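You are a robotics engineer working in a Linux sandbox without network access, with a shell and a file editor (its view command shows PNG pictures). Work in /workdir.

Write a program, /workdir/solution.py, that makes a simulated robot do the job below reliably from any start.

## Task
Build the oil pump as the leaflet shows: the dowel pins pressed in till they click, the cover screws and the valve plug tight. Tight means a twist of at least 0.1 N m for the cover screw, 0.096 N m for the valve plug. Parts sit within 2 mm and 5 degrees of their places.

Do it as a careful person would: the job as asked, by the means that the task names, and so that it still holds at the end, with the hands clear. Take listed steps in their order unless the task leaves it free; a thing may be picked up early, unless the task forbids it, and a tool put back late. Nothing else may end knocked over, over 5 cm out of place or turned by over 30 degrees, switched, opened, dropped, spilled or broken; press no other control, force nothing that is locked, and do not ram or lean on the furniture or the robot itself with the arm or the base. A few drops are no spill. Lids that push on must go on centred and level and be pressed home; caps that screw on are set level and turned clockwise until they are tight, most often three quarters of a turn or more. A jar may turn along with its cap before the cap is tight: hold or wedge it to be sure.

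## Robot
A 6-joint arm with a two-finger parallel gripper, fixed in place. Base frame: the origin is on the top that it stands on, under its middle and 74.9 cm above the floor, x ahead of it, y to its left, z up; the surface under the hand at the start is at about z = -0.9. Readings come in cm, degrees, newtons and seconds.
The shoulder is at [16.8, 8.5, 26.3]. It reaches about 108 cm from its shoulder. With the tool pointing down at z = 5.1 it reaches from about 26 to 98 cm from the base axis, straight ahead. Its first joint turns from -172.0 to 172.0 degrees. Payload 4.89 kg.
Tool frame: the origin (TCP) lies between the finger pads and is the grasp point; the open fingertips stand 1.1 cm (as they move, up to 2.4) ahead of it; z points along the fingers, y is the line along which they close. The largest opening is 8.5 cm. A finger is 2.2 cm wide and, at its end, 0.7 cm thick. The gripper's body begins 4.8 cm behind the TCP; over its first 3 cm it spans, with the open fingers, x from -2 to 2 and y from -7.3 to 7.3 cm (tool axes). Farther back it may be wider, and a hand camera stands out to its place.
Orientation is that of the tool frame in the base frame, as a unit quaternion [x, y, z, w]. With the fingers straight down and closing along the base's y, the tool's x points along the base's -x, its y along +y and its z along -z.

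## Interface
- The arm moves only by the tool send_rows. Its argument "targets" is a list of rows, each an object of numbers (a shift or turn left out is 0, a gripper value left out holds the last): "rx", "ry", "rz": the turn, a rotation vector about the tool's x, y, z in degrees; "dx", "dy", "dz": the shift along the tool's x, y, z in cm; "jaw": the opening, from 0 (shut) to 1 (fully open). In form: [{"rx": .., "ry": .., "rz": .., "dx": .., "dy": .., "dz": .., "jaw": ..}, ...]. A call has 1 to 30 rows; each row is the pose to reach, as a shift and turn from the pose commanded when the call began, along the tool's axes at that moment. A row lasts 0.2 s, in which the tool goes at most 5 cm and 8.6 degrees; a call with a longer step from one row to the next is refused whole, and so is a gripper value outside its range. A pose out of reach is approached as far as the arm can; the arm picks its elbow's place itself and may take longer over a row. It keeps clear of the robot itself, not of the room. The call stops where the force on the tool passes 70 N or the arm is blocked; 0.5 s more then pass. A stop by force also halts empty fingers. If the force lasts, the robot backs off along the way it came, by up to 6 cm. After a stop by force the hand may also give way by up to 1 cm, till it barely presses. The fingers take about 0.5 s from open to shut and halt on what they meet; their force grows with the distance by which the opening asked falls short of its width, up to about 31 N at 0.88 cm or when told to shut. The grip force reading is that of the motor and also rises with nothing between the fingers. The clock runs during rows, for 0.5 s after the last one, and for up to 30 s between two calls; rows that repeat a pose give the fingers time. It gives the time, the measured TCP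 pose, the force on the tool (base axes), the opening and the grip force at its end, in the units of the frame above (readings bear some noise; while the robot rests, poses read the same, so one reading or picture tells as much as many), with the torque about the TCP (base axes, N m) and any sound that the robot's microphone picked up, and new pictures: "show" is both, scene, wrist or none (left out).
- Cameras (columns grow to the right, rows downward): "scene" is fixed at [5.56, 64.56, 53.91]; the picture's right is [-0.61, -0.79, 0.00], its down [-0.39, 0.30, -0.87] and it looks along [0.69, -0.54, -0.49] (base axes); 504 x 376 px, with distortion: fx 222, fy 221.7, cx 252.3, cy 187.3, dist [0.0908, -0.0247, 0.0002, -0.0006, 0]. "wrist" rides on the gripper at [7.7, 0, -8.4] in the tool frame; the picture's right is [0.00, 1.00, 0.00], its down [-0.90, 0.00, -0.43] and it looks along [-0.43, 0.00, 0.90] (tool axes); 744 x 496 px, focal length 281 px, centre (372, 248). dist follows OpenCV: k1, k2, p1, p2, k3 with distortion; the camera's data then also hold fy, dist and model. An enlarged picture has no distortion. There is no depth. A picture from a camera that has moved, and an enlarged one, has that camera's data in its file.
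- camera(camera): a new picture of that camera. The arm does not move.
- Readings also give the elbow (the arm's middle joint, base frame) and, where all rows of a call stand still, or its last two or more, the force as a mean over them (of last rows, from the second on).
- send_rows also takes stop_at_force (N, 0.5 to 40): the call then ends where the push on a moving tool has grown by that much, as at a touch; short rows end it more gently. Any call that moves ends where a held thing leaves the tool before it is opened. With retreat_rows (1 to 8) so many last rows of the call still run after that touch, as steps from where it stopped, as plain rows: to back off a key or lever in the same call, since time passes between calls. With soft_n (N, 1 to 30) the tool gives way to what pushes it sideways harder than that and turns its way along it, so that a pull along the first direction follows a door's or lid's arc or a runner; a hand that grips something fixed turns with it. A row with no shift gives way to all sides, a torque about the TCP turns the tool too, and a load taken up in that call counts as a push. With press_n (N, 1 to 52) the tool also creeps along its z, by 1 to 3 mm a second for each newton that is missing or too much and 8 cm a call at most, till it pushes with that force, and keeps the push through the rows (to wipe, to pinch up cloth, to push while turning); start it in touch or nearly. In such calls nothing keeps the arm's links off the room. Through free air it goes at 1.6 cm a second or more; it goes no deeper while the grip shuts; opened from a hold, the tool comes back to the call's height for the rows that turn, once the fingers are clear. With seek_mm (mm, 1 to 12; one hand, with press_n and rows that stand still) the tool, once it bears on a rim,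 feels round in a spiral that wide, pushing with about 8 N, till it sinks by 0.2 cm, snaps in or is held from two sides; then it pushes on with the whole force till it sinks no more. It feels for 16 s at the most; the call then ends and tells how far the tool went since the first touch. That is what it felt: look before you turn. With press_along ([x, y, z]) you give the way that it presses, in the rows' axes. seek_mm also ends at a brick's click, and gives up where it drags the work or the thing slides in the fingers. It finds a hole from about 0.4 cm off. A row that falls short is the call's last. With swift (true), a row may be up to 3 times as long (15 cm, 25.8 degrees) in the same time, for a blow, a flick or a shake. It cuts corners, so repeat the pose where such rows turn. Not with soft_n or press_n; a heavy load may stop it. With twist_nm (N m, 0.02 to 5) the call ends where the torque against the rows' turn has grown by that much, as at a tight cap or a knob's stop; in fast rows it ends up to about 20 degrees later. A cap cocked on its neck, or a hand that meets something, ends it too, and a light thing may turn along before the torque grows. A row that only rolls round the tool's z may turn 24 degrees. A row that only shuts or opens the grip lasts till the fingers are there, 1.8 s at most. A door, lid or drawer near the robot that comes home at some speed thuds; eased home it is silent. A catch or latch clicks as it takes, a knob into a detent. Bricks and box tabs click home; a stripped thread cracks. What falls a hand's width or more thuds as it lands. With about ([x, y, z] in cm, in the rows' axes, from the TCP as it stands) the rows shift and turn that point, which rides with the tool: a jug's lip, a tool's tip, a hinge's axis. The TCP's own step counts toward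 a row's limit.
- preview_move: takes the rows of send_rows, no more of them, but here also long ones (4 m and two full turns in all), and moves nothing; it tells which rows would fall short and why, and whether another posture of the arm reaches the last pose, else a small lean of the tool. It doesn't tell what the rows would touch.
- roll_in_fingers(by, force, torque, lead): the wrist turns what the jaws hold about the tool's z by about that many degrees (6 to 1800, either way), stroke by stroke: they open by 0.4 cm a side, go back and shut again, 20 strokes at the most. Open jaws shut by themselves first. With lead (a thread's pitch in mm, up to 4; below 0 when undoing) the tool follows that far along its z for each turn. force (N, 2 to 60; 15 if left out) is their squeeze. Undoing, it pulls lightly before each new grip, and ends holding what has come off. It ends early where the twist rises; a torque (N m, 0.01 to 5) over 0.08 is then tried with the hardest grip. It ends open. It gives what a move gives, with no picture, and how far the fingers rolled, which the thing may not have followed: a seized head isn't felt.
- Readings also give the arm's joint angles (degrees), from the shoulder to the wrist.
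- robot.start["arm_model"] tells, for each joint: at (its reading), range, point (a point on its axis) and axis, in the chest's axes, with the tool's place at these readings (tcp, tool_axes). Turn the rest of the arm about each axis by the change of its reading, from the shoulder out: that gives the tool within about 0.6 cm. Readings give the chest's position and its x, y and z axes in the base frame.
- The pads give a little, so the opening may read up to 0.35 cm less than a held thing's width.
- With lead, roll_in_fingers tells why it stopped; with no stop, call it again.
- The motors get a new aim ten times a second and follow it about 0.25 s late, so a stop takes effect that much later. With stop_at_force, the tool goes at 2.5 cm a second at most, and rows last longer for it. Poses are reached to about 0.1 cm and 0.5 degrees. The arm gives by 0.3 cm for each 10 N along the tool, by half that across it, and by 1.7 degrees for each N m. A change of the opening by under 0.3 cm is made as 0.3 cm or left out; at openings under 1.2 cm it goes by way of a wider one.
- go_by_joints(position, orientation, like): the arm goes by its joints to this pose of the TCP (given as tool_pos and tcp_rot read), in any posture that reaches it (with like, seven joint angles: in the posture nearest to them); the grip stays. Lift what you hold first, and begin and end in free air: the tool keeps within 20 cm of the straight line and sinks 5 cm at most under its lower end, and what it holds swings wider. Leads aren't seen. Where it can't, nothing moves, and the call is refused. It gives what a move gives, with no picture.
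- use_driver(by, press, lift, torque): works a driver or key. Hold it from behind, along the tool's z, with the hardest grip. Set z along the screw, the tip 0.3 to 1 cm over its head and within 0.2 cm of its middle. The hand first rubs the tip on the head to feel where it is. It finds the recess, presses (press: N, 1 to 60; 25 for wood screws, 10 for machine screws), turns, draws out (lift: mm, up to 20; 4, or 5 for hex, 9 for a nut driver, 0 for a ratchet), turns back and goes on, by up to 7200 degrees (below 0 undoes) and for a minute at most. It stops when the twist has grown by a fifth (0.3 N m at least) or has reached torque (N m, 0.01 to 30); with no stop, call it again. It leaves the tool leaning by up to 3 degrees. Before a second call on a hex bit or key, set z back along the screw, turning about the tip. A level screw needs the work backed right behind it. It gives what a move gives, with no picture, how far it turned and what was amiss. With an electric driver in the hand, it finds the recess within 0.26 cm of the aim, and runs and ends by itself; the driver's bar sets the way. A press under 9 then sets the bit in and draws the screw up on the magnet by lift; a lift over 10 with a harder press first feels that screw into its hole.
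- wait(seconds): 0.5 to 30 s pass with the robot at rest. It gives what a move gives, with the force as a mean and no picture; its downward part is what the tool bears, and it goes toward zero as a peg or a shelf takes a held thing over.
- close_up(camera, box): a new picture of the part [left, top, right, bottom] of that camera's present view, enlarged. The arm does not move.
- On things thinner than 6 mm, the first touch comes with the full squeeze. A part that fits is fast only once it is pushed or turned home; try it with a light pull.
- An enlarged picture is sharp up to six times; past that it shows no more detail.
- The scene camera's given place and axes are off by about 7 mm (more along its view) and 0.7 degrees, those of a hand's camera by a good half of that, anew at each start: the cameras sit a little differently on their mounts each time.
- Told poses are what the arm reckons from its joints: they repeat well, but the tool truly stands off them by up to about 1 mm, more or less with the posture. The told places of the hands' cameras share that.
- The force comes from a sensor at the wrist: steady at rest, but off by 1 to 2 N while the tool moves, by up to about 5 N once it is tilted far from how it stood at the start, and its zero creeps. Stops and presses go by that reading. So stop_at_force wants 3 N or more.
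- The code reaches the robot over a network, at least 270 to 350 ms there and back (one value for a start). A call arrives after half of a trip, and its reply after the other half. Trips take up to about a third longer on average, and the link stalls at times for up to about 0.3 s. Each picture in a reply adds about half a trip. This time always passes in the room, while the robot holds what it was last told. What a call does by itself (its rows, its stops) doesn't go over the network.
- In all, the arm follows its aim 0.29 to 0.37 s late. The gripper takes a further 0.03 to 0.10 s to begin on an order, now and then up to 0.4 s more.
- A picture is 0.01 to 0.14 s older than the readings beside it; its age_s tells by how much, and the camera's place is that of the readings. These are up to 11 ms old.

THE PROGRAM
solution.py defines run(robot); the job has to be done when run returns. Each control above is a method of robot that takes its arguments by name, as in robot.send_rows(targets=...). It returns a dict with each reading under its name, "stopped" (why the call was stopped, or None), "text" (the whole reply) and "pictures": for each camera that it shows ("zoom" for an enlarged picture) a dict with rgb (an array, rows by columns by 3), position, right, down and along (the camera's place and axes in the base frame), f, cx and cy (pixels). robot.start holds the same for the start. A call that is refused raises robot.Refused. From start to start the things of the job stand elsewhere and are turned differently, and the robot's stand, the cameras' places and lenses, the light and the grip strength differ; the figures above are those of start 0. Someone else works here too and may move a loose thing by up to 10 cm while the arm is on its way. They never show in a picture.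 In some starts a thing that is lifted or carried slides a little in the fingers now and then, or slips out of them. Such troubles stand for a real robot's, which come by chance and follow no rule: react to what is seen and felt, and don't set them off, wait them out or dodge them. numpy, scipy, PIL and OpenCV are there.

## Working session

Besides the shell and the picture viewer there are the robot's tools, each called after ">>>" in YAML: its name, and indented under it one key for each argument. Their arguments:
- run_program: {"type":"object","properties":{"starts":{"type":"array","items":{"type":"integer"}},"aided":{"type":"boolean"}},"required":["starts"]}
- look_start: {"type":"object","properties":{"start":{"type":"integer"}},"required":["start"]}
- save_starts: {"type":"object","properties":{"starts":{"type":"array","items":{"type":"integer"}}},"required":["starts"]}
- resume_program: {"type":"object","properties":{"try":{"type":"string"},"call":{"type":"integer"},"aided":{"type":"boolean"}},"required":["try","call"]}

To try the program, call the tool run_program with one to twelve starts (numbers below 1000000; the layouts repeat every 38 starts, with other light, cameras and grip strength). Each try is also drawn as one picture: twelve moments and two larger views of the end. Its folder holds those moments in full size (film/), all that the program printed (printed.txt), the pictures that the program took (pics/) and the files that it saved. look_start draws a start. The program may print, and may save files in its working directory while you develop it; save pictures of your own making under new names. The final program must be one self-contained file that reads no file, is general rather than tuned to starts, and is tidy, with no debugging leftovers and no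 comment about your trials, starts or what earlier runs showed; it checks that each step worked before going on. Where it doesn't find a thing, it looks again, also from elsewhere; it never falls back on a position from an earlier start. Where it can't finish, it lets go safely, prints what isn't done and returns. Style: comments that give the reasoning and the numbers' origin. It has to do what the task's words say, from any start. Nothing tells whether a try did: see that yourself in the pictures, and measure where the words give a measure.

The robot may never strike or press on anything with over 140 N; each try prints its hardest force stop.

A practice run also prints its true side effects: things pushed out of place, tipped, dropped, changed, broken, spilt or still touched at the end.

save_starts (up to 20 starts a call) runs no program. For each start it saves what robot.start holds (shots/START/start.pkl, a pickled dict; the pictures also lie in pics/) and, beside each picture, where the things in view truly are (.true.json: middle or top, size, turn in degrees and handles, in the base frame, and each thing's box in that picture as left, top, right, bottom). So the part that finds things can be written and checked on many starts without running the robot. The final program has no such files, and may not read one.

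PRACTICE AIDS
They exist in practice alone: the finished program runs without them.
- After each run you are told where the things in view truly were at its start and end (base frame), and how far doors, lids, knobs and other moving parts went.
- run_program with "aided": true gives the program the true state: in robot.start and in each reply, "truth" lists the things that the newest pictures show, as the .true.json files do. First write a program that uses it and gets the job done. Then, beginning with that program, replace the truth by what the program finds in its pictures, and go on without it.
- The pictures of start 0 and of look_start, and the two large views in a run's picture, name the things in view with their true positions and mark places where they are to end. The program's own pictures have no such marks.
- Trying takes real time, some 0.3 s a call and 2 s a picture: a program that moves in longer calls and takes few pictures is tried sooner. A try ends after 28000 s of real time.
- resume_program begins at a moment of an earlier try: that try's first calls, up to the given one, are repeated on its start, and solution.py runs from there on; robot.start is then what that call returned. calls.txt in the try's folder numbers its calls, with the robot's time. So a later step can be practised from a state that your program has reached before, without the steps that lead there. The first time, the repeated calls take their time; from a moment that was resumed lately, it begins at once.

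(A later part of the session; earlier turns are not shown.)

```bash
cd /workdir && cat src/70_handle.py
```

```text
# ------------------------------------------------------------------------------------------------
# Taking, carrying and inserting
# ------------------------------------------------------------------------------------------------

# Where a part lands on its hole's rim, it is tried so far (ahead, aside, turned) from there; first
# along the line of sight, in which a picture tells least.
SECOND_TRIES = ((0.13, 0, 1.5), (-0.13, 0, -1.5), (0, 0.13, -3), (0, -0.13, 3),
                (0.27, 0, 0), (-0.27, 0, 0))
WIDTH_ERROR = 0.3  # the pads give, so the opening reads up to this much off a held thing's width


def hands_round(position, tilt=0.0):
    return np.array([hand_down(position, yaw, tilt) for yaw in range(0, 360, 15)])


class Handler:
    """Takes things, lays them down where they are easier to take, and puts them into holes."""

    def __init__(self, scout):
        self.scout, self.rover, self.bench = scout, scout.rover, scout.bench
        self.arm = scout.rover.arm

    def take(self, kind, seat):
        """Ends holding a thing of the kind in a way that serves at the seat. A thing that cannot be
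        taken so where it lies is first brought into the open."""
        near = None
        for _ in range(16):
            thing = self.scout.find(kind, near)
            near = place_of(thing.pose)
            if not self.scout.locate(thing):
                self.bench.forget(thing)
                continue
            planner = Planner(self.rover, thing)
            if grasp := planner.for_seat(seat):
                return self.grasp(*grasp)
            grasp = kind is DRIVER and planner.for_seat(self.driver_seat())
            if grasp := grasp or planner.anyhow() or planner.pinch():
                self.grasp(*grasp)
                self.put_down()
            elif stroke := planner.stroke():
                self.draw_out(thing, stroke)
            else:
                self.make_room(thing)
        raise Lost(f"the {kind.name} cannot be taken the right way round")

    def offset_of(self, shape, pose, view=None):
        """How far from its known place a shape shows, which is the arm's error in this posture;
        exactly zero if it does not show."""
        view = view or self.rover.close_view(place_of(pose), 3 * shape.size + 2)
        seen = refine(shape, [view], pose, SHIFT_FREEDOM, stiffness=ONE_VIEW)
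        return place_of(seen - pose) if agreement(shape, [view], seen) > 0.3 else np.zeros(3)

    def reach_round(self, thing, tool, opening):
        """Lowers the open fingers round a thing, and gives the tool pose as corrected by a last
        look from just above. If that look fails again and again, the thing is merely hidden."""
        thing.tried += (tool,)
        sunk = thing.corners()[:, 2].max() - carried(tool, fingertips(opening))[:, 2].min()
        self.rover.approach(moved(tool, (sunk + 0.7) * UP), opening)
        offset = self.offset_of(thing.shape, thing.pose)
        if not offset.any() and len(thing.tried) < 3:
            raise Setback(f"the {thing.kind.name} is no longer seen in its place")
        tool = moved(tool, offset)
        if self.arm.feel(tool, 5, step=0.3):
            if apart(self.arm.pose, tool) > 0.3:
                raise Setback(f"the fingers met something beside the {thing.kind.name}")
            self.arm.go(moved(tool, 0.1 * UP))
        return tool

    def grasp(self, tool, hold):
        arm, thing = self.arm, hold.thing
        tool = self.reach_round(thing, tool, hold.opening)
        arm.set_jaws(0)
        if abs(arm.opening - hold.width) > WIDTH_ERROR:
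            arm.set_jaws(hold.opening)
            raise Setback(f"the jaws did not close on the {thing.kind.name}")
        hold.inner = moved(hold.inner, place_of(inverse(arm.pose) @ tool) * (1, 0, 1))
        self.rover.hold, thing.sunk_to = hold, None
        arm.lift(1.5)
        self.check_hold()
        return thing

    def draw_out(self, thing, path):
        """Strokes a thing out of a corner. By the arm's give, 0.2 cm too deep is a light press."""
        arm = self.arm
        self.rover.approach(moved(path[0], 5 * UP))
        first, *rest = moved(np.array(path), self.offset_of(thing.shape, thing.pose) - 0.2 * UP)
        if arm.feel(moved(first, 0.5 * UP), 5, step=0.5):
            raise Setback(f"the fingers met something beside the {thing.kind.name}")
        arm.follow(straight(arm.aim, first, 0.15) + [first])
        arm.follow(rest)
        thing.pose = moved(thing.pose, place_of(rest[-1] - first) * (0.4, 0.4, 0))
        arm.lift(3)

    def make_room(self, thing):
        """Takes away a loose part that keeps the fingers from the thing."""
        others = {other: apart(other.pose, thing.pose) for other in self.bench.all(*WANTED)}
        for other in sorted(others, key=others.get):
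            if other is thing or other.fitted or other.kind is DRIVER or others[other] > 9:
                continue
            if not self.scout.locate(other):
                return self.bench.forget(other)
            if grasp := Planner(self.rover, other).anyhow():
                self.grasp(*grasp)
                return self.lay_down()
        raise Setback(f"the fingers find no room at the {thing.kind.name}")

    def check_hold(self):
        if abs(self.arm.opening - self.rover.hold.width) > WIDTH_ERROR:
            raise Setback(f"the {self.rover.hold.thing.kind.name} has slipped")

    def look_in_hand(self):
        """Measures how the thing sits in the fingers; gives the picture of what lies beyond."""
        hold, kind = self.rover.hold, self.rover.hold.thing.kind
        view = self.rover.close_view(place_of(self.arm.pose @ hold.inner), 3 * kind.shape.size + 6)
        merit, pose = in_fingers(kind, view, self.arm.pose, hold.inner)
        if merit < 0.8 * LIKELY:  # the fingers hide some of it
            raise Setback(f"the {kind.name} sits oddly in the fingers")
        hold.inner = inverse(self.arm.pose) @ pose
        self.rover.mask_load(view)
        return view

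    def let_go(self):
        """Opens the jaws and lifts them clear."""
        hold, arm = self.rover.hold, self.arm
        if hold:
            hold.thing.pose, hold.thing.tried, self.rover.hold = arm.pose @ hold.inner, (), None
        if arm.squeezes:
            arm.set_jaws(opening_for(arm.opening, RELEASE_SLACK))
        arm.lift(3)

    def free_spots(self):
        """Bare places on the bench among the parts and well within reach, the roomiest first."""
        points = grid(self.scout.work_area, (41, 33), 1)
        bare = self.rover.terrain(1.0).height(points) < self.bench.floor + 0.1
        merit = (np.minimum(ndimage.distance_transform_edt(bare), 11)
                 - 0.2 * np.abs(length((points - SHOULDER)[..., :2]) - 56))
        among = np.s_[12:-11, 12:-11]  # the grid's margin only serves to measure the room
        return [points[among][spot] for spot in peaks(merit[among], 9, 0)]

    def lay_down(self):
        """Puts the held thing on a free place: on end if it can stand, or else lying."""
        with suppress(Setback):
            self.look_in_hand()
        hold, kind = self.rover.hold, self.rover.hold.thing.kind
        attitudes = []
        for tilt in range(-62, 63):
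            pose = hand_down((0, 0, 0), 0, tilt) @ hold.inner
            slant = angle_between(axis_of(pose), UP)
            slants = (slant, 180 - slant) if kind.flips else (slant,)
            cost = min(abs(way - rest) + 8 * (rest > 0) for way in slants for rest in kind.tilts)
            height = -carried(pose, kind.shape.corners)[:, 2].min()
            attitudes.append((cost + 0.05 * abs(tilt), tilt, height))
        terrain = self.rover.terrain(1.0)
        for (_, tilt, height), spot in itertools.product(sorted(attitudes), self.free_spots()[:3]):
            tools = hands_round(spot + height * UP, tilt)
            tools = tools[terrain.clearance(tools, hold.width + RELEASE_SLACK) > -0.15]
            for tool in sorted(self.by_ease(tools), key=lambda tool: is_awkward(tool @ hold.inner)):
                with suppress(NoWay):
                    self.rover.approach(moved(tool, 1.5 * UP))
                    self.arm.feel(moved(tool, -0.5 * UP), 3, step=0.1)
                    return self.let_go()
        raise Setback(f"there is no place to lay the {kind.name} down")

    def by_ease(self, tools):
        """The tool poses, first those far from the joints' limits and near the present posture."""
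        ways = np.nan_to_num(np.abs(joints_for(tools) - joints_for(self.arm.aim)))
        return tools[np.argsort(ways.max(-1, initial=0) / 1000 - comfort(tools))]

    def driver_seat(self):
        stand = self.bench.pose_of(STAND)
        place = carried(stand, (0, 0, STAND_HEIGHT - STAND_DEPTH + DRIVER_TIP))
        return Seat(level(place, self.scout.driver_yaw), STAND_DEPTH, 0.3, (STAND.shape, stand), 6)

    def put_down(self):
        """The screwdriver goes into its stand, anything else onto the bench."""
        if self.rover.hold.thing.kind is not DRIVER:
            return self.lay_down()
        self.scout.follow_stand()
        self.insert(self.driver_seat())
        return self.let_go()

    def line_up(self, seat):
        """Brings the held thing over its seat; gives the tool pose that would seat it."""
        hold, terrain = self.rover.hold, self.rover.terrain(0)
        yaws = np.arange(0, 360, hold.thing.kind.period or 12)
        poses = np.array([seat.pose @ turn(UP, yaw) for yaw in yaws])
        lenient = replace(seat, shortfall=seat.shortfall + 0.1)  # no grasp is quite as planned
        for _ in range(4):
            tools = poses @ inverse(hold.inner)
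            merits = ease_of_seating(tools, lenient, terrain, hold.width)
            merits += 0.3 * alike(tools, self.arm.pose)
            for k in np.argsort(-merits)[:np.isfinite(merits).sum()]:
                with suppress(NoWay):
                    self.rover.approach(moved(tools[k], (seat.entry + 0.9) * UP))
                    break
            else:
                break
            self.check_hold()
            offset = self.offset_of(*seat.mark, self.look_in_hand())
            tool = moved(poses[k], offset) @ inverse(hold.inner)
            if apart(tool, tools[k]) < 0.4 and turned_by(tool, tools[k]) < 5:
                return tool
        raise Setback(f"the {hold.thing.kind.name} cannot be seated as it is held")

    def insert(self, seat):
        """Lowers the held thing into its seat and keeps hold of it."""
        arm, hold = self.arm, self.rover.hold
        for ahead, aside, yaw in (0, 0, 0), *SECOND_TRIES:
            tool = self.line_up(seat)
            way = unit(np.cross(tool[:3, 1], UP))
            tool = moved(tool, ahead * way + aside * np.cross(UP, way))
            tool = tool @ hold.inner @ turn(UP, yaw) @ inverse(hold.inner)
            room = self.rover.terrain(0).clearance(tool, hold.width)[0]
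            arm.go(moved(tool, (seat.entry + 0.3) * UP), step=0.5)
            deepest = moved(tool, np.clip(-room, -0.15, seat.shortfall) * UP)
            touched = arm.feel(deepest, seat.force)
            self.check_hold()
            if not touched or (place_of(arm.pose) - place_of(tool))[2] < seat.shortfall + 0.2:
                return
            arm.go(moved(tool, (seat.entry + 0.9) * UP), step=0.5)
        raise Setback(f"the {hold.thing.kind.name} does not go in")

    def press_on(self, thing, force):
        """Pushes straight down on a thing's highest point with the shut fingertips."""
        point = max(thing.corners(), key=lambda corner: corner[2])
        tools = hands_round(point + (fingertip(0) + 0.6) * UP)
        self.rover.approach(self.by_ease(tools)[0])
        self.arm.feel(moved(self.arm.aim, -3.5 * UP), force, step=0.12)
        self.arm.lift(3)

    def recover(self):
        """Frees the hand after a setback. What has fallen is first looked for right below."""
        arm = self.arm
        for put_down in self.put_down, self.put_down, self.lay_down, self.lay_down:
            if self.rover.hold and arm.squeezes:
                with suppress(*MISHAPS):
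                    arm.lift(3)
                    put_down()
        if hold := self.rover.hold:
            if arm.squeezes:
                raise Lost(f"the {hold.thing.kind.name} cannot be laid down")
            hold.thing.pose = arm.pose @ hold.inner
            fall = max(self.rover.terrain(0).gap(hold.thing.corners()), 0)
            hold.thing.pose, self.rover.hold = moved(hold.thing.pose, -fall * UP), None
        with suppress(Setback):
            self.let_go()
```

```bash
cd /workdir && cat src/80_build.py
```

```text
# ------------------------------------------------------------------------------------------------
# The steps of the leaflet
# ------------------------------------------------------------------------------------------------

# Heights of the parts' middles over the pump's face, from their sizes and their holes' depths.
ROTOR_HOME, PLUNGER_HOME, SPRING_HOME = -1.25, -3.2, -1.2
DOWEL_STARTED, DOWEL_HOME = 0.55, 0.15
SCREW_STARTED, SCREW_HOME = 0.62, 0.02
PLUG_STARTED, PLUG_HOME = 1.52, 1.1
SCREW_PITCH, PLUG_PITCH = 0.1, 0.15  # M6 and M16 x 1.5
SEATED = 0.5      # pictures show over 0.6 of a seated part's edges; an empty seat mimics up to 0.4
TOLERANCE = 0.15  # of a part's height; the task allows 0.2
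TIGHT = 0.28      # N m: the task's 0.1 with ample margin for the wrist sensor's error of about 0.05


class Builder:
    """Every step can be begun anew after a setback: it first looks at what is already done."""

    def __init__(self, robot):
        self.arm, self.bench = Arm(robot), Bench()
        self.rover = Rover(self.arm, self.bench)
        self.scout = Scout(self.rover)
        self.handler = Handler(self.scout)
        self.tight = set()  # the screws whose twist has grown

    def steps(self):
        return [("finding the things", self.survey),
                ("the outer rotor", self.fit_outer_rotor),
                ("the inner rotor", self.fit_inner_rotor),
                *((f"dowel pin {k + 1}", functools.partial(self.fit_dowel, hole))
                  for k, hole in enumerate(DOWEL_HOLES)),
                ("the cover", self.fit_cover),
                *((f"setting cover screw {k + 1}", functools.partial(self.set_screw, hole))
                  for k, hole in enumerate(SCREW_HOLES)),
                ("tightening the cover screws", self.tighten_screws),
                ("the relief plunger", functools.partial(self.fit_in_bore, PLUNGER, PLUNGER_HOME)),
                ("the relief spring", functools.partial(self.fit_in_bore, SPRING, SPRING_HOME)),
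                ("the valve plug", self.fit_plug)]

    def persist(self, name, step):
        self.arm.sounds = ""
        for _ in range(10):
            try:
                return step()
            except MISHAPS as mishap:
                print(f"{name}: {mishap}")
                self.handler.recover()
        raise Lost(f"{name} did not work out")

    def rise_to(self, z):
        self.arm.go(raised(self.arm.aim, max(1, z - place_of(self.arm.pose)[2])))

    def survey(self):
        self.bench.clear()
        self.rise_to(38)
        self.scout.survey()

    def on_pump(self, place, z, yaw=0.0):
        return self.bench.pump @ level((place[0], place[1], z), yaw)

    def on_cover(self, hole, z):
        return level(carried(self.bench.pose_of(COVER), hole - SHAFT + z * UP), 0)

    def stands_proud(self, part, pose, sunk_to):
        """How far a part stands above the pose, going by its edges above the height sunk_to in its
        own frame; infinity if it is not seen there. Deep in a bore, it shows only from above."""
        shape = part.kind.shape.above(sunk_to)
        top = carried(pose, (0, 0, shape.corners[:, 2].max()))
        depth = -self.bench.terrain(0, [part]).gap(top[None])
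        slant = min(40, round(heading((depth, 0.25))))
        views = self.rover.views_of(top, shape.size, without=[part], slant=slant)
        merit, found = seated_fit(part.kind, shape, views, pose)
        if merit < SEATED or self.bench.is_bare_face(part.kind, found):
            return np.inf
        part.pose, part.sunk_to = found, sunk_to
        return place_of(found - pose)[2]

    def put(self, kind, seat, rest, sunk_to, tolerance=TOLERANCE):
        """Lets a part go at its seat and sees that it comes to the pose rest; one that has hung up
        gets a light push."""
        for part in self.bench.loose(kind):
            if length(place_of(part.pose - rest)[:2]) < 1.5:
                if self.stands_proud(part, rest, sunk_to) < tolerance:
                    return part
        part = self.handler.take(kind, seat)
        self.handler.insert(seat)
        self.handler.let_go()
        proud = self.stands_proud(part, rest, sunk_to)
        if tolerance < proud < np.inf:
            self.handler.press_on(part, 6)
            proud = self.stands_proud(part, rest, sunk_to)
        if proud > tolerance:
            raise Setback(f"the {kind.name} is not seen in its place")
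        return part

    def fit_outer_rotor(self):
        """It fills its pocket, so the fingers stay above the face and it slides the last 1 cm."""
        home = self.on_pump((0, 0), ROTOR_HOME)
        seat = Seat(home @ shift(z=1.1), entry=1.35, shortfall=0.7,
                    mark=(PUMP_FACE, self.bench.pump), force=6)
        self.put(OUTER_ROTOR, seat, home, sunk_to=1.0).fitted = True

    def fit_inner_rotor(self):
        """Its four lobes mesh with the outer rotor's five, so it is turned 5/4 as far as that."""
        yaw = heading((inverse(self.bench.pump) @ self.bench.pose_of(OUTER_ROTOR))[:3, 0])
        home = self.on_pump(SHAFT, ROTOR_HOME, 1.25 * wrap(yaw, OUTER_ROTOR.period))
        seat = Seat(home, entry=4.05, shortfall=1.0, mark=(PUMP_FACE, self.bench.pump), force=6)
        self.put(INNER_ROTOR, seat, home, sunk_to=1.0).fitted = True

    def has_clicked(self):
        return "snap" in self.arm.sounds or "click" in self.arm.sounds

    def fit_dowel(self, hole):
        """The pin is stood in its hole, taken anew from above, and pushed till it clicks."""
        started = self.on_pump(hole, DOWEL_STARTED)
        seat = Seat(started, entry=0.56, shortfall=0.15, mark=(PUMP_FACE, self.bench.pump))
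        pin = self.put(DOWEL, seat, started, sunk_to=0.0, tolerance=0.35)
        if not self.has_clicked():
            self.push_by_sides(pin)
        for force in 15, 28, 40:  # a push fit takes up to 45 N; a stop overshoots by a few
            if not self.has_clicked():
                self.handler.press_on(pin, force)
        if self.stands_proud(pin, self.on_pump(hole, DOWEL_HOME), 0.0) > TOLERANCE:
            self.arm.sounds = ""
            raise Setback("the dowel pin has not gone home")
        pin.fitted = True

    def push_by_sides(self, pin):
        """The jaws keep the pin upright, but slip on it at about 20 N. Their tips begin 0.85 cm
        over the pump's face and stop short of it."""
        arm = self.arm
        place = np.r_[place_of(pin.pose)[:2], place_of(self.bench.pump)[2] + 0.85 + fingertip(0.77)]
        tools = hands_round(place)
        room = self.bench.terrain(0.5, [pin]).clearance(tools, 2.0)
        tool = self.handler.by_ease(tools[room >= room.max() - 0.1])[0]
        tool = self.handler.reach_round(pin, tool, 2.0)
        arm.set_jaws(0)
        for depth in np.arange(0.15, 1.5, 0.15):
            arm.follow([moved(tool, -depth * UP)] * 2)
            if self.has_clicked() or place_of(tool - arm.pose)[2] > 0.7:
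                break
        arm.follow([arm.pose])
        self.handler.let_go()

    def fit_cover(self):
        """It is held by its knob, and goes first over the rotor's shaft and then over the pins."""
        home = self.on_pump(SHAFT, 0)
        seat = Seat(home, entry=1.55, shortfall=0.15, mark=(PUMP_FACE, self.bench.pump), force=8)
        self.put(COVER, seat, home, sunk_to=0.1).fitted = True

    def set_screw(self, hole):
        """The screw is stood in the cover's hole, where it rests on the start of its thread."""
        started = self.on_cover(hole, SCREW_STARTED)
        cover = COVER.shape, self.bench.pose_of(COVER)
        seat = Seat(started, entry=1.11, shortfall=0.4, mark=cover)
        self.put(SCREW, seat, started, sunk_to=0.3, tolerance=0.25).fitted = True

    def tighten_screws(self):
        """The heads are measured once the screwdriver, which hides them, is back in its stand."""
        homes = [self.on_pump(hole, SCREW_HOME) for hole in SCREW_HOLES]
        screws = [self.bench.nearest(SCREW, home) for home in homes]
        for screw, hole in zip(screws, SCREW_HOLES):
            self.drive_home(screw, hole)
        self.return_driver()
        for screw, home in zip(screws, homes):
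            if self.stands_proud(screw, home, 0.6) > TOLERANCE:
                self.tight.remove(screw)
                raise Setback("a cover screw is not down on the cover")

    def drive_home(self, screw, hole):
        """A call of use_driver makes about two of a screw's six turns, and leaves the hand leaning.
        It also works the handle up between the pads; in its stand the screwdriver is taken anew."""
        for _ in range(14):
            if screw in self.tight:
                return
            middle = max(place_of(screw.pose - self.bench.pump)[2], SCREW_HOME)
            over_head = middle + SCREW.shape.corners[:, 2].max() + 0.6  # use_driver wants 0.3 to 1
            seat = Seat(self.on_cover(hole, over_head + DRIVER_TIP), entry=0.0, shortfall=0.0,
                        mark=(COVER.shape, self.bench.pose_of(COVER)), in_line=True)
            if not self.rover.hold:
                self.handler.take(DRIVER, seat)
            tool, inner = self.handler.line_up(seat), self.rover.hold.inner
            tip = carried(inner, -DRIVER_TIP * UP)  # 9.3 cm ahead of the TCP when freshly taken
            if length(tip[:2]) > 0.35 or tip[2] < 7.8 or angle_between(axis_of(inner), -UP) > 3.5:
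                self.handler.put_down()
                continue
            self.arm.go(tool, step=0.5)
            turned, stop = self.arm.drive(3000, TIGHT)
            screw.pose = moved(screw.pose, -SCREW_PITCH * turned / 360 * UP)
            if "twist" in stop:
                self.tight.add(screw)
            self.arm.lift(1.5)
        raise Setback("a cover screw does not get tight")

    def return_driver(self):
        for _ in range(3):
            if self.rover.hold:
                self.handler.put_down()
            driver = self.scout.find(DRIVER)
            if not self.scout.locate(driver):
                self.bench.forget(driver)
            elif apart(driver.pose, self.handler.driver_seat().pose) < 0.7:
                return
            else:
                self.handler.take(DRIVER, self.handler.driver_seat())
        raise Setback("the screwdriver is not back in its stand")

    def fit_in_bore(self, kind, z):
        """The fingers reach no deeper than the bore's mouth, from where the part slides down. Its
        height there is known less well, but the plug pushes home what may be left."""
        at_mouth = self.on_pump(VALVE_MOUTH, VALVE_MOUTH[2] - kind.shape.corners[:, 2].min())
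        tower = TOWER_TOP, self.bench.pump
        seat = Seat(at_mouth @ shift(z=-1.2), entry=1.2, shortfall=0.5, mark=tower)
        self.put(kind, seat, self.on_pump(VALVE_MOUTH, z), sunk_to=0.9, tolerance=0.6).fitted = True

    def fit_plug(self):
        """The plug is set level on its thread, and taken anew by its flats to be turned."""
        started = self.on_pump(VALVE_MOUTH, PLUG_STARTED)
        seat = Seat(started, entry=0.3, shortfall=0.1, mark=(TOWER_TOP, self.bench.pump))
        plug = self.put(PLUG, seat, started, sunk_to=-0.2, tolerance=0.2)
        self.screw_in(plug)
        if self.stands_proud(plug, self.on_pump(VALVE_MOUTH, PLUG_HOME), -0.2) > TOLERANCE:
            raise Setback("the valve plug is not down on its seat")
        plug.fitted = True

    def screw_in(self, plug):
        """Turns the plug by its flats, a third of a turn at a time, with the fingertips 0.2 cm over
        its flange. The hand follows the thread down; each stroke begins at a roll of about -90."""
        def turn_back():
            arm.roll(-60 * round((joints_for(arm.aim)[5] + 90) / 60), opening)

        arm, opening = self.arm, 3.1
        place = place_of(plug.pose) + (0.15 + fingertip(1.9)) * UP
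        corner = heading(plug.pose[:3, 0])
        tools = np.array([hand_down(place, corner + yaw) for yaw in range(0, 360, 60)])
        tool = tools[np.nan_to_num(np.abs(joints_for(tools)[:, 5] + 90), nan=360).argmin()]
        tool = self.handler.reach_round(plug, tool, opening)
        lowest = place_of(tool - plug.pose + self.on_pump(VALVE_MOUTH, PLUG_HOME))[2]
        for _ in range(20):
            idle = arm.twist
            sink = min(PLUG_PITCH / 3, place_of(arm.aim)[2] - lowest)
            met = arm.roll(120, 0, sink, step=5, twist_nm=0.08) or abs(arm.twist - idle) > 0.1
            for _ in range(12 if met else 0):
                if abs(arm.twist - idle) > TIGHT:
                    arm.follow([arm.pose])
                    return self.handler.let_go()
                arm.roll(2.5)
            if not arm.squeezes:
                raise Setback("the jaws have slipped off the valve plug")
            turn_back()
        raise Setback("the valve plug does not get tight")

    def withdraw(self):
        """Whatever is still held by now cannot be laid down, and is let go where it touches."""
        if self.arm.squeezes:
            height = place_of(self.arm.aim)[2] - self.bench.floor
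            with suppress(Setback):
                self.arm.feel(moved(self.arm.aim, -height * UP), 4, step=0.5)
            with suppress(Setback):
                self.handler.let_go()
        with suppress(Setback):
            self.rise_to(25)


def run(robot):
    builder = Builder(robot)
    steps = builder.steps()
    try:
        while steps:
            builder.persist(*steps[0])
            steps.pop(0)
        print("The pump is built.")
    except Lost as reason:
        print(f"Stopped, as {reason}. Not done: {', '.join(name for name, _ in steps)}.")
    builder.withdraw()
```

```bash
cd /workdir && cat src/00_head.py src/40_things.py
```

```text
"""Builds the oil pump in the leaflet's order: outer rotor, inner rotor, two dowel pins, cover,
three cover screws, relief plunger, relief spring, valve plug.

Only the hand camera is used, since the room's camera may stand metres away. Its mount is
calibrated on the pump body. Every thing is found by fitting an edge model to several pictures,
and every grasp and path is checked against what was found. Lengths are in cm, angles in degrees,
forces in N. The sizes of the parts and of the hand were measured in enlarged pictures.
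"""
import functools
import itertools
from contextlib import suppress
from dataclasses import dataclass, replace

import cv2
import numpy as np
from numpy.lib.stride_tricks import sliding_window_view
from scipy import ndimage
from scipy.optimize import least_squares
from scipy.spatial import ConvexHull
from scipy.spatial.transform import Rotation


class Setback(Exception):
    """A step did not work out; whoever catches this looks again and tries anew."""


class NoWay(Setback):
    """The arm cannot get to a pose; it has not moved."""


class Lost(Exception):
    """The job cannot be finished."""


# What is worth another try: a fit to pictures that show nothing useful can fail outright.
MISHAPS = Setback, ValueError, cv2.error


# ------------------------------------------------------------------------------------------------
# Geometry. A pose is a 4 x 4 matrix in the base frame.
# ------------------------------------------------------------------------------------------------

X, Y, UP = np.eye(3)


def length(v):
    return np.linalg.norm(v, axis=-1)


def dot(a, b):
    return (a * b).sum(-1)


def unit(v):
    v = np.asarray(v, float)
    return v / np.maximum(length(v), 1e-12)[..., None]


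def polar(radius, angle, z=0.0):
    return np.array([radius * np.cos(np.radians(angle)), radius * np.sin(np.radians(angle)), z])


def heading(v):
    return float(np.degrees(np.arctan2(v[1], v[0])))


def angle_between(a, b):
    return float(np.degrees(np.arccos(np.clip(unit(a) @ unit(b), -1, 1))))


def wrap(angle, period=360.0):
    return (angle + period / 2) % period - period / 2


def frame(position=(0, 0, 0), rotation=None):
    pose = np.eye(4)
    pose[:3, 3] = position
    if rotation is not None:
        pose[:3, :3] = rotation
    return pose


def shift(x=0.0, y=0.0, z=0.0):
    return frame((x, y, z))


def turn(axis, angle=1.0):
    """A turn about an axis; without an angle, by the axis' length as in a rotation vector."""
    return frame(rotation=cv2.Rodrigues(np.radians(np.asarray(axis, float) * angle))[0])


def turn_vector(pose):
    return np.degrees(Rotation.from_matrix(pose[:3, :3]).as_rotvec())


def inverse(pose):
    return frame(-pose[:3, :3].T @ pose[:3, 3], pose[:3, :3].T)


def place_of(pose):
    return pose[..., :3, 3]


def axis_of(pose):
    return pose[..., :3, 2]


def carried(pose, points):
    """The points of a frame in the frame above it; several poses give several sets of points."""
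    origin = place_of(pose) if pose.ndim == 2 else place_of(pose)[:, None]
    return np.asarray(points, float) @ np.swapaxes(pose[..., :3, :3], -1, -2) + origin


def grid(origin, reach, step):
    """Rows and columns of points within reach (x, y) of a frame's origin, in its plane."""
    xs, ys = np.meshgrid(*(np.arange(-far, far, step) for far in reach))
    return carried(origin, np.dstack([xs, ys, 0 * xs]))


def apart(a, b):
    return length(place_of(a) - place_of(b))


def turned_by(a, b):
    return length(turn_vector(inverse(a) @ b))


def moved(pose, by):
    """The pose shifted along the base's axes."""
    return frame(by) @ pose


def level(position, yaw):
    return frame(position) @ turn(UP, yaw)


def hand_down(position, yaw, tilt=0.0):
    """Fingers down, with the camera's side toward yaw; a positive tilt raises that side."""
    return level(position, yaw) @ turn(X, 180) @ turn(Y, tilt)


def blend(a, b, share):
    """The pose that lies this share of the straight way from a to b."""
    rotation = a @ turn(turn_vector(inverse(a) @ b), share)
    return frame(place_of(a) + share * (place_of(b) - place_of(a)), rotation[:3, :3])


def straight(a, b, step=4.0, step_angle=7.0):
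    """Poses from a to b, without a; the default steps keep under a row's 5 cm and 8.6 degrees."""
    count = int(np.ceil(max(1, apart(a, b) / step, turned_by(a, b) / step_angle)))
    return [blend(a, b, (i + 1) / count) for i in range(count)]


# ------------------------------------------------------------------------------------------------
# The things of the job
# ------------------------------------------------------------------------------------------------

# The pump's frame: the origin is the pocket's middle on the top face, x points to the valve tower.
SCREW_HOLES = [polar(3.8, angle) for angle in (90, 215, 325)]
DOWEL_HOLES = [polar(3.6, angle) for angle in (25, 155)]
SHAFT = np.array([0.282, 0.0, 0.0])
VALVE_MOUTH = np.array([8.077, 0.0, 0.787])
DUCT_CORNERS = (4.8, 2.0), (6.4, 2.0), (6.9, -2.2), (4.9, -3.0)  # where it meets body and tower
PUMP_HEIGHT, PLATE_TOP, COVER_THICKNESS = 6.02, -5.22, 0.63
STAND_HEIGHT, STAND_DEPTH, DRIVER_TIP = 4.2, 3.31, 4.75
LEAFLET_LEAN = 28.0


@dataclass(frozen=True)
class Grip:
    """A stretch of a part's axis by which it can be held, and its width there."""
    width: float
    low: float
    high: float
    flats: tuple = ()  # headings in the part's frame along which the jaws may close; none if round
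    by_ends: bool = False  # end to end instead: low and high then span the end faces


@dataclass(eq=False)
class Kind:
    name: str
    shape: Shape
    period: float = 0.0    # of its symmetry about its own z; 0 if it is round
    flips: bool = False    # whether its two ends are alike
    grips: tuple = ()      # the best first
    tilts: tuple = (0,)    # of its axis when it rests on something flat
    odd_tilts: tuple = ()  # the same when it leans on something or has fallen
    tints: tuple = (-9, 9)  # the range of log(blue / red) in its colour, against the bench's


@dataclass(eq=False)
class Thing:
    kind: Kind
    pose: np.ndarray
    fitted: bool = False
    tried: tuple = ()  # tool poses of the grasps made on it where it now is
    sunk_to: float = None  # the height in its own frame below which it is hidden in a hole

    @property
    def shape(self):
        return self.kind.shape if self.sunk_to is None else self.kind.shape.above(self.sunk_to)

    def corners(self):
        return carried(self.pose, self.kind.shape.corners)

    def covers(self, spot, margin):
        outline = cv2.convexHull(np.float32(self.corners()[:, :2]))
        return cv2.pointPolygonTest(outline, spot[:2].tolist(), True) > -margin

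    def solids(self):
        return [carried(self.pose, solid) for solid in self.kind.shape.solids]


def flange_outline():
    """The pump's face and the cover: straight sides between round bosses at the holes."""
    points = np.vstack([circle(0.95, hole) for hole in SCREW_HOLES + DOWEL_HOLES] + [circle(3.51)])
    return points[ConvexHull(points).vertices]


def outer_lobes(widened=0.0):
    """The outer rotor's bore: a circle into which five round lobes stand."""
    off = np.radians(wrap(np.arange(0, 360, 3), 72))
    square = (0.926 - widened) ** 2 - (2.221 * np.sin(off)) ** 2
    to_lobe = np.where(square > 0, 2.221 * np.cos(off) - np.sqrt(np.abs(square)), np.inf)
    return circle(1, count=120) * np.minimum(1.914 + widened, to_lobe)[:, None]


def inner_lobes():
    """The inner rotor's four lobes, as the first terms of a Fourier series."""
    angles = np.linspace(0, 2 * np.pi, 96, endpoint=False)
    radii = 1.204 - 0.289 * np.cos(4 * angles) + 0.052 * np.cos(8 * angles)
    return circle(1, count=96) * radii[:, None]


def bevelled(outline, bottom, top, bevel):
    return [(bottom, outline), (top - bevel, outline), (top, inset(outline, bevel))]


def with_pump_holes(shape):
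    shape.hole((0, 0), 0, 2.533, 0.11).hole(VALVE_MOUTH, VALVE_MOUTH[2], 0.74, 0.144)
    for hole in SCREW_HOLES:
        shape.hole(hole, 0, 0.307, 0.11)
    for hole in DOWEL_HOLES:
        shape.hole(hole, 0, 0.418, 0.11)
    return shape


def pump_face_shape():
    """The sharp edges at the pump's top, on which the camera is calibrated."""
    shape = Shape(0.08).loft([(-0.075, flange_outline()), (0, inset(flange_outline(), 0.075))])
    return with_pump_holes(shape.turned([(0.687, 1.4), (0.787, 1.3)], centre=VALVE_MOUTH))


def pump_shape():
    plate = rectangle(18.97, 12.5, (2.285, 0.25))
    shape = Shape(0.2).loft(bevelled(plate, -PUMP_HEIGHT, PLATE_TOP, 0.145), cornered=True)
    for bolt in itertools.product((-6.11, 10.68), (-4.9, 5.4)):
        shape.turned([(PLATE_TOP, 0.8), (-5.1, 0.8)], centre=bolt)
        shape.turned([(-5.1, 0.55), (-4.65, 0.55)], centre=bolt)
    shape.loft(bevelled(flange_outline(), PLATE_TOP, 0, 0.075))
    tower = [(PLATE_TOP, 1.7), (-4.4, 1.4), (0.687, 1.4), (0.787, 1.3)]
    shape.turned(tower, [1, 0, 1, 1], VALVE_MOUTH)
    for duct in rectangle(3.6, 2.2, (5.2, 0)), rectangle(1.8, 1.5, (5.3, -1.7)):
        shape.loft([(PLATE_TOP, duct), (-2.2, duct)], [0, 0.3])
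    return with_pump_holes(shape)


def cover_shape():
    """The origin is on the underside, under the knob that takes the shaft's end."""
    shape = Shape(0.15).loft(bevelled(flange_outline() - SHAFT[:2], 0, COVER_THICKNESS, 0.08))
    shape.turned([(COVER_THICKNESS, 1.39), (2.65, 1.39), (2.85, 1.19)])
    for holes, radius in (SCREW_HOLES, 0.35), (DOWEL_HOLES, 0.45):
        for hole in holes:
            shape.hole(hole - SHAFT, COVER_THICKNESS, radius, 0.08)
    return shape


def driver_shape():
    """The origin is near the handle's collar, and the tip points down."""
    section = circle(1, count=48)  # the handle's section is a rounded square, a little oblong
    section = section / (np.abs(section) ** 2.73).sum(1)[:, None] ** (1 / 2.73) * (1.029, 0.971)
    profile = [(-0.45, 1.19), (-0.2, 1.34), (0.1, 1.34), (0.635, 1.243), (1.3, 1.49), (2.1, 1.625),
               (3.0, 1.652), (3.85, 1.646), (4.25, 1.477), (4.48, 1.12), (4.63, 0.6)]
    colour_changes = [z in (0.635, 3.85) for z, _ in profile]
    shape = Shape(0.12).loft([(z, radius * section) for z, radius in profile], colour_changes)
    return shape.turned([(-4.75, 0.1), (-4.2, 0.3), (-0.45, 0.3)], [0, 0, 0])


def leaflet_shape():
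    """An A3 sheet that leans back; the origin is the middle of its lower edge."""
    return Shape(1.0).loft([(z, rectangle(42, 0.3, (0, z * np.tan(np.radians(LEAFLET_LEAN)))))
                            for z in np.linspace(0, 26.5, 19)], [1] + 17 * [0] + [1])


def block_shape(size_x, size_y, height, holes):
    shape = Shape(0.2).loft(bevelled(rectangle(size_x, size_y), 0, height, 0.08), cornered=True)
    for x, y, radius in holes:
        shape.hole((x, y), height, radius, 0.07)
    return shape


PUMP_FACE = pump_face_shape()
TOWER_TOP = PUMP_FACE.above(0.5)
PUMP = Kind("pump body", pump_shape(), 360)
LEAFLET = Kind("leaflet", leaflet_shape(), 360)
TUB = Kind("grease tub", Shape(1.0).turned([(0, 9), (13, 9)]))
STAND = Kind("screwdriver stand", block_shape(9, 9, STAND_HEIGHT, [(0, 0, 0.37)]), 90)
ROTOR_BLOCK = Kind("rotor block", block_shape(16, 10, 2.88, [(4, 0, 0.637)]), 360)
SCREW_BLOCK = Kind("screw block", block_shape(20, 10, 1.7, [
    (-7.5, 2.5, 0.424), (-2.5, 2.5, 0.424), (2.5, 2.5, 0.73), (7.5, 2.5, 0.626),
    (-7.5, -2.5, 0.3), (-2.5, -2.5, 0.3), (2.5, -2.5, 0.3), (7.5, -2.5, 0.765)]), 360)

STEEL, BRASS, BLUE = (-0.15, 0.55), (-9, -0.2), (0.8, 9)
OUTER_ROTOR = Kind(
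    "outer rotor",
    Shape(0.15).turned([(-1.174, 2.4), (-1.074, 2.5), (1.074, 2.5), (1.174, 2.4)])
    .loft([(1.094, outer_lobes()), (1.174, outer_lobes(0.08))], hollow=True),
    72, True, (Grip(5.0, -1.07, 1.07),), (0,), (12, 24, 36, 90))
INNER_ROTOR = Kind(
    "inner rotor",
    Shape(0.1).turned([(-2.8, 0.452), (-2.6, 0.6), (-1.17, 0.6)], [1, 0, 1])
    .turned([(1.17, 0.6), (2.6, 0.6), (2.8, 0.452)], [1, 0, 1])
    .loft([(-1.17, inset(inner_lobes(), 0.1))] + bevelled(inner_lobes(), -1.07, 1.17, 0.1)),
    90, True, (Grip(1.2, 1.3, 2.6), Grip(5.6, -0.45, 0.45, by_ends=True)),
    (0, 90), (30, 46, 60, 74), STEEL)
DOWEL = Kind(
    "dowel pin",
    Shape(0.07).turned([(-1.11, 0.277), (-0.91, 0.385), (0.91, 0.385), (1.11, 0.277)],
                       [1, 0, 0, 1]),
    0, True, (Grip(0.77, -0.91, 0.91), Grip(2.22, -0.27, 0.27, by_ends=True)),
    (90,), (0, 35, 50, 63, 76), STEEL)
COVER = Kind("cover", cover_shape(), 360, False, (Grip(2.8, 0.9, 2.65),), (0,), (8, 16, 24))
SCREW = Kind(
    "cover screw",
    Shape(0.07).turned([(-1.1, 0.18), (-1.0, 0.28), (0.69, 0.28)], [0.5, 0, 0])
    .turned([(0.69, 0.536), (0.973, 0.536), (1.1, 0.435)], [1, 0, 0.5]).drawn(circle(0.3), 1.1),
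    0, False, (Grip(1.06, 0.69, 0.97), Grip(0.56, -1.0, 0.6), Grip(2.2, -0.18, 0.18, by_ends=True)),
    (80,), (0, 35, 51, 66, 94, 108, 124, 140, 180), BRASS)
PLUNGER = Kind(
    "relief plunger",
    Shape(0.07).turned([(-1.0, 0.58), (-0.856, 0.7), (-0.47, 0.7), (0.47, 0.7), (0.856, 0.7),
                        (1.0, 0.58)], [1, 0.3, 1, 1, 0.3, 1]),
    0, True, (Grip(1.4, -0.85, 0.85), Grip(2.0, -0.55, 0.55, by_ends=True)),
    (0, 90), (25, 45, 68), STEEL)
SPRING = Kind(
    "relief spring",
    Shape(0.07).turned([(-1.05, 0.54), (-0.99, 0.59), (0.99, 0.59), (1.05, 0.54)], [0, 0, 0, 0])
    .drawn(circle(0.41), 1.05),
    0, True, (Grip(1.18, -1.0, 1.0), Grip(2.1, -0.55, 0.55, by_ends=True)),
    (0, 90), (25, 45, 68), BLUE)
PLUG = Kind(
    "valve plug",
    Shape(0.09).turned([(-1.03, 0.68), (-0.93, 0.78), (-0.278, 0.78)], [1, 0, 0])
    .turned([(-0.278, 1.15), (-0.05, 1.15)])
    .loft(bevelled(circle(1.1, count=6), -0.05, 1.03, 0.06), cornered=True),
    60, False, (Grip(1.9, 0.05, 0.97, tuple(range(30, 360, 60))),
                Grip(2.1, 0.05, 0.97),  # off its flats, the jaws turn it as they close
                Grip(1.56, -0.93, -0.4), Grip(2.06, -0.65, 0.65, by_ends=True)),
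    (0, 93), (25, 50, 72, 120, 180), BRASS)
DRIVER = Kind(
    "screwdriver", driver_shape(),
    180, False, (Grip(3.2, 2.4, 3.2, (90, 270)), Grip(3.4, 2.0, 3.6)),
    (88,), (35, 50, 64, 76, 100, 115))

WANTED = {OUTER_ROTOR: 1, INNER_ROTOR: 1, DOWEL: 2, COVER: 1, SCREW: 3, PLUNGER: 1, SPRING: 1,
          PLUG: 1, DRIVER: 1}


class Bench:
    """What has been found on the bench."""

    # The plate that the arm stands on, raised on its pedestal.
    ARM_BASE = np.c_[rectangle(38, 25, (-1, 0)), np.full(4, 10.5)]

    def __init__(self):
        self.clear()

    def clear(self):
        self.floor = 0.0    # the arm stands on the bench, so its top is within 1 cm of this
        self.unseen = 28.0  # the height up to which things may stand that have not been found yet
        self.things = []

    def all(self, *kinds):
        return [thing for thing in self.things if thing.kind in kinds]

    def loose(self, kind):
        return [thing for thing in self.all(kind) if not thing.fitted]

    def nearest(self, kind, pose):
        return min(self.all(kind), key=lambda thing: apart(thing.pose, pose))

    def add(self, kind, pose):
        self.things.append(Thing(kind, pose))
        return self.things[-1]

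    def forget(self, *things):
        self.things = [thing for thing in self.things if thing not in things]

    def pose_of(self, kind):
        return self.all(kind)[0].pose

    @property
    def pump(self):
        return self.pose_of(PUMP)

    def is_bare_face(self, kind, pose):
        """The pump's face, with the cover's outline and holes, looks like a cover sunk in it."""
        return kind is COVER and apart(pose, self.pump @ frame(SHAFT - COVER_THICKNESS * UP)) < 0.3

    def terrain(self, room, without=()):
        solids = [self.ARM_BASE]
        for thing in self.things:
            if thing.kind is LEAFLET:  # it is light and known less well, and its easel is behind it
                around = np.c_[rectangle(3, 7, (0, 2)), np.full(4, 1.0)]
                solids += [carried(thing.pose, np.vstack(solid[:, None] + around))
                           for solid in LEAFLET.shape.solids]
            elif thing not in without:
                solids += thing.solids()
        if room == TRAVEL_ROOM:  # anywhere but within the 26 cm that the shoulder sweeps
            solids += [np.array([SHOULDER * X + polar(radius, azimuth + side, self.unseen)
                                 for radius in (26, 130) for side in (0, 20)])
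                       for azimuth in range(0, 360, 20)]
        return Terrain(self.floor, solids, room)
```

```bash
cd /workdir && for r in runs/045_start75971 runs/045_start16626; do echo == $r; cat $r/printed.txt | tail -20; grep -n "valve plug" $r/log.txt | tail -40 | cut -c1-260; done; cat exp/dbg.py | head -120
```

```text
== runs/045_start75971
the valve plug: a move ended early: stopped in row 5: the held thing left the tool; the commanded pose is now the measured one
the valve plug: a move ended early: stopped in row 7: the held thing left the tool; the commanded pose is now the measured one
The pump is built.
5:[93 107] sort_out (55, 36) ['outer rotor', 'inner rotor', 'dowel pin', 'cover', 'cover screw', 'relief plunger', 'relief spring', 'valve plug']
12:[156 222]  examine [ 27.6 -17.   -4.9] [(0.72, 'valve plug')] [ 27.64 -16.99  -4.93] t0.3 h-127 y-56.9
161:[782 1698] STEP the valve plug
162:[791 1709]  locate valve plug True 0.80 [ 27.66 -16.99  -4.96] t0.2 h121 y-57.2 moved 0.03
167:[804 1734] STEP the valve plug
168:[813 1744]  locate valve plug False 0.04 [ 24.61 -15.23  -4.99] t0.3 h81 y-57.7 moved 0.00
169:[828 1762] sort_out (16, 16) ['valve plug']
170:[837 1773]  examine [ 17.7 -11.8  -4.9] [(0.71, 'valve plug')] [ 17.71 -11.82  -4.91] t92.8 h126 y26.2
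172:[846 1783]  locate valve plug True 0.70 [ 17.71 -11.82  -4.91] t92.7 h126 y26.1 moved 0.00
177:[858 1807] STEP the valve plug
178:[867 1816]  locate valve plug False 0.04 [16.2  -8.98 -4.84] t79.8 h114 y38.9 moved 0.00
179:[882 1836] sort_out (16, 16) ['valve plug']
180:[891 1848]  examine [  8.  -10.7  -4.9] [(0.71, 'valve plug')] [  7.95 -10.68  -4.91] t100.5 h-154 y-46.8
182:[900 1858]  locate valve plug True 0.69 [  7.94 -10.7   -4.93] t100.6 h-155 y-47.1 moved 0.03
188:[926 1903]  seated valve plug 0.81 [ 8.06 -0.    1.56] t0.3 h68 y-0.8
209:[987 2056]  seated valve plug 0.83 [8.09 0.01 1.06] t0.3 h60 y59.2
== runs/045_start16626
the valve plug: a move ended early: stopped in row 5: the held thing left the tool; the commanded pose is now the measured one
the valve plug: a move ended early: stopped in row 9: the held thing left the tool; the commanded pose is now the measured one
The pump is built.
3:[91 103] sort_out (55, 36) ['outer rotor', 'inner rotor', 'dowel pin', 'cover', 'cover screw', 'relief plunger', 'relief spring', 'valve plug']
9:[145 209]  examine [ 8.3 -7.9 -5.1] [(0.72, 'valve plug')] [ 8.41 -7.88 -4.94] t93.3 h-90 y3.8
155:[759 1692] STEP the valve plug
156:[768 1702]  locate valve plug True 0.74 [ 8.44 -7.88 -4.9 ] t92.5 h-90 y2.8 moved 0.05
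161:[780 1724] STEP the valve plug
162:[789 1735]  locate valve plug False 0.16 [ 8.69 -7.23 -4.87] t90.9 h-90 y0.4 moved 0.00
163:[804 1753] sort_out (16, 16) ['valve plug']
164:[813 1765]  examine [ 11.1 -10.8  -5.1] [(0.29, 'valve plug'), (0.59, 'valve plug')] [ 10.9  -10.83  -4.97] t180.0 h148 y32.3
166:[822 1776]  locate valve plug True 0.60 [ 10.89 -10.82  -5.03] t179.7 h-147 y32.5 moved 0.06
172:[836 1806] STEP the valve plug
173:[845 1816]  locate valve plug False 0.11 [ 14.31 -12.22  -4.73] t161.8 h83 y9.9 moved 0.00
174:[860 1836] sort_out (16, 16) ['valve plug']
175:[869 1849]  examine [ 28.6 -19.5  -5.2] [(0.27, 'valve plug'), (0.58, 'valve plug')] [ 28.72 -19.45  -5.03] t179.4 h-90 y11.3
177:[878 1860]  locate valve plug True 0.62 [ 28.7  -19.47  -5.  ] t179.9 h-178 y10.3 moved 0.05
183:[904 1910]  locate valve plug True 0.75 [ 21.15 -20.35  -4.92] t92.6 h124 y24.6 moved 0.68
191:[932 1958]  seated valve plug 0.80 [8.09 0.01 1.48] t0.3 h136 y0.0
211:[993 2109]  seated valve plug 0.83 [ 8.08 -0.    1.05] t0.0 h101 y0.4

import pickle,time,os
np.set_printoptions(precision=2,suppress=True,linewidth=170,legacy='1.25')
LOG=open('log.txt','a'); G={}
def log(*a):
    arm=G.get('arm'); print(f"[{G.get('n',0)} {arm.reply['time'] if arm else 0:.0f}]",*a,file=LOG,flush=True)
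def rel(p):
    try: q=inverse(G['bench'].pump)@p
    except Exception: q=p
    return f"{place_of(q)} t{angle_between(axis_of(q),UP):.1f} h{heading(axis_of(q)):.0f} y{heading(q[:3,0]):.1f}"
def pack(v): return dict(rgb=cv2.imencode('.jpg',np.uint8(v.rgb.clip(0,255)),[1,96,cv2.IMWRITE_JPEG_SAMPLING_FACTOR,cv2.IMWRITE_JPEG_SAMPLING_FACTOR_444])[1],told=v.told,focal=v.focal,centre=v.centre,usable=cv2.imencode('.png',v.usable)[1],mount=np.linalg.inv(v.told)@v.pose)
def state():
    b=G['bench']; return dict(things=[(t.kind.name,t.pose,t.fitted) for t in b.things],floor=b.floor,unseen=b.unseen,mount=G['rover'].mount,tint=G['scout'].bench_tint,n=G.get('n',0))
def dump(name,**d):
    os.makedirs('d',exist_ok=True)
    pickle.dump(state()|{k:([pack(x) for x in v] if isinstance(v,list) and v and isinstance(v[0],View) else v) for k,v in d.items()},open(f"d/{G.get('n',0):04d}_{name}.pkl",'wb'))
def wrapm(cls,name):
    def deco(f):
        old=getattr(cls,name); setattr(cls,name,lambda s,*a,**k:f(old,s,*a,**k))
    return deco
class Counted:
    def __init__(s,r): s.r=r; s.start=r.start; s.Refused=r.Refused
    def __getattr__(s,n):
        def f(**k):
            G['n']=G.get('n',0)+1; return getattr(s.r,n)(**k)
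        return f
@wrapm(Arm,'__init__')
def _(old,s,robot): old(s,Counted(robot)); G['arm']=s
@wrapm(Scout,'__init__')
def _(old,s,rover): old(s,rover); G.update(scout=s,rover=rover,bench=rover.bench)
@wrapm(Scout,'calibrate')
def _(old,s):
    p=s.bench.pump; old(s); log('calibrated',place_of(s.bench.pump),'first',rel(p),place_of(s.rover.mount),turn_vector(s.rover.mount),np.array([agreement(PUMP_FACE,[v],s.bench.pump) for v in G['views']]))
@wrapm(Rover,'views_of')
def _(old,s,*a,**k): G['views']=old(s,*a,**k); return G['views']
@wrapm(Scout,'sort_out')
def _(old,s,views,centre,reach):
    log('sort_out',reach,[k.name for k in s.missing()]); dump('sort',views=views,centre=centre,reach=reach); old(s,views,centre,reach); log('  still missing',[k.name for k in s.missing()]); dump('sorted')
@wrapm(Scout,'recognise')
def _(old,s,*a,**k): r=old(s,*a,**k); G.setdefault('rec',[]).append(r); return r
@wrapm(Scout,'examine')
def _(old,s,spot,size):
    G['rec']=[]; st=state(); r=old(s,spot,size); dump('examine',views=G['views'],spot=spot,before=st)
    log(' examine',carried(inverse(s.bench.pump),spot).round(1),[(round(m,2),k.name) for m,k,p in G['rec']],rel(r.pose) if r else 'NOTHING'); return r
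def _pm(s,**k):
    G['n']=G.get('n',0)+1
    try: r=s.r.preview_move(**k)
    except s.Refused as e: log('   preview refused',str(e)[:150]); raise
    if 'would fall short' in r['text']:
        t=k['targets'][-1]; T=G['arm'].aim@frame([t[c] for c in('dx','dy','dz')],turn([t[c] for c in('rx','ry','rz')])[:3,:3])
        log('   preview',len(k['targets']),joints_for(G['arm'].aim).round(0),joints_for(T).round(0),r['text'][:230].replace('\n',' '))
    return r
Counted.preview_move=_pm
@wrapm(Arm,'follow')
def _(old,s,poses,*a,**k):
    r=old(s,poses,*a,**k)
    if r=='out of reach': log('   SHORT',joints_for(poses[-1]).round(0),apart(s.pose,poses[-1]),s.reply['text'][:250].replace('\n',' '))
    return r
```

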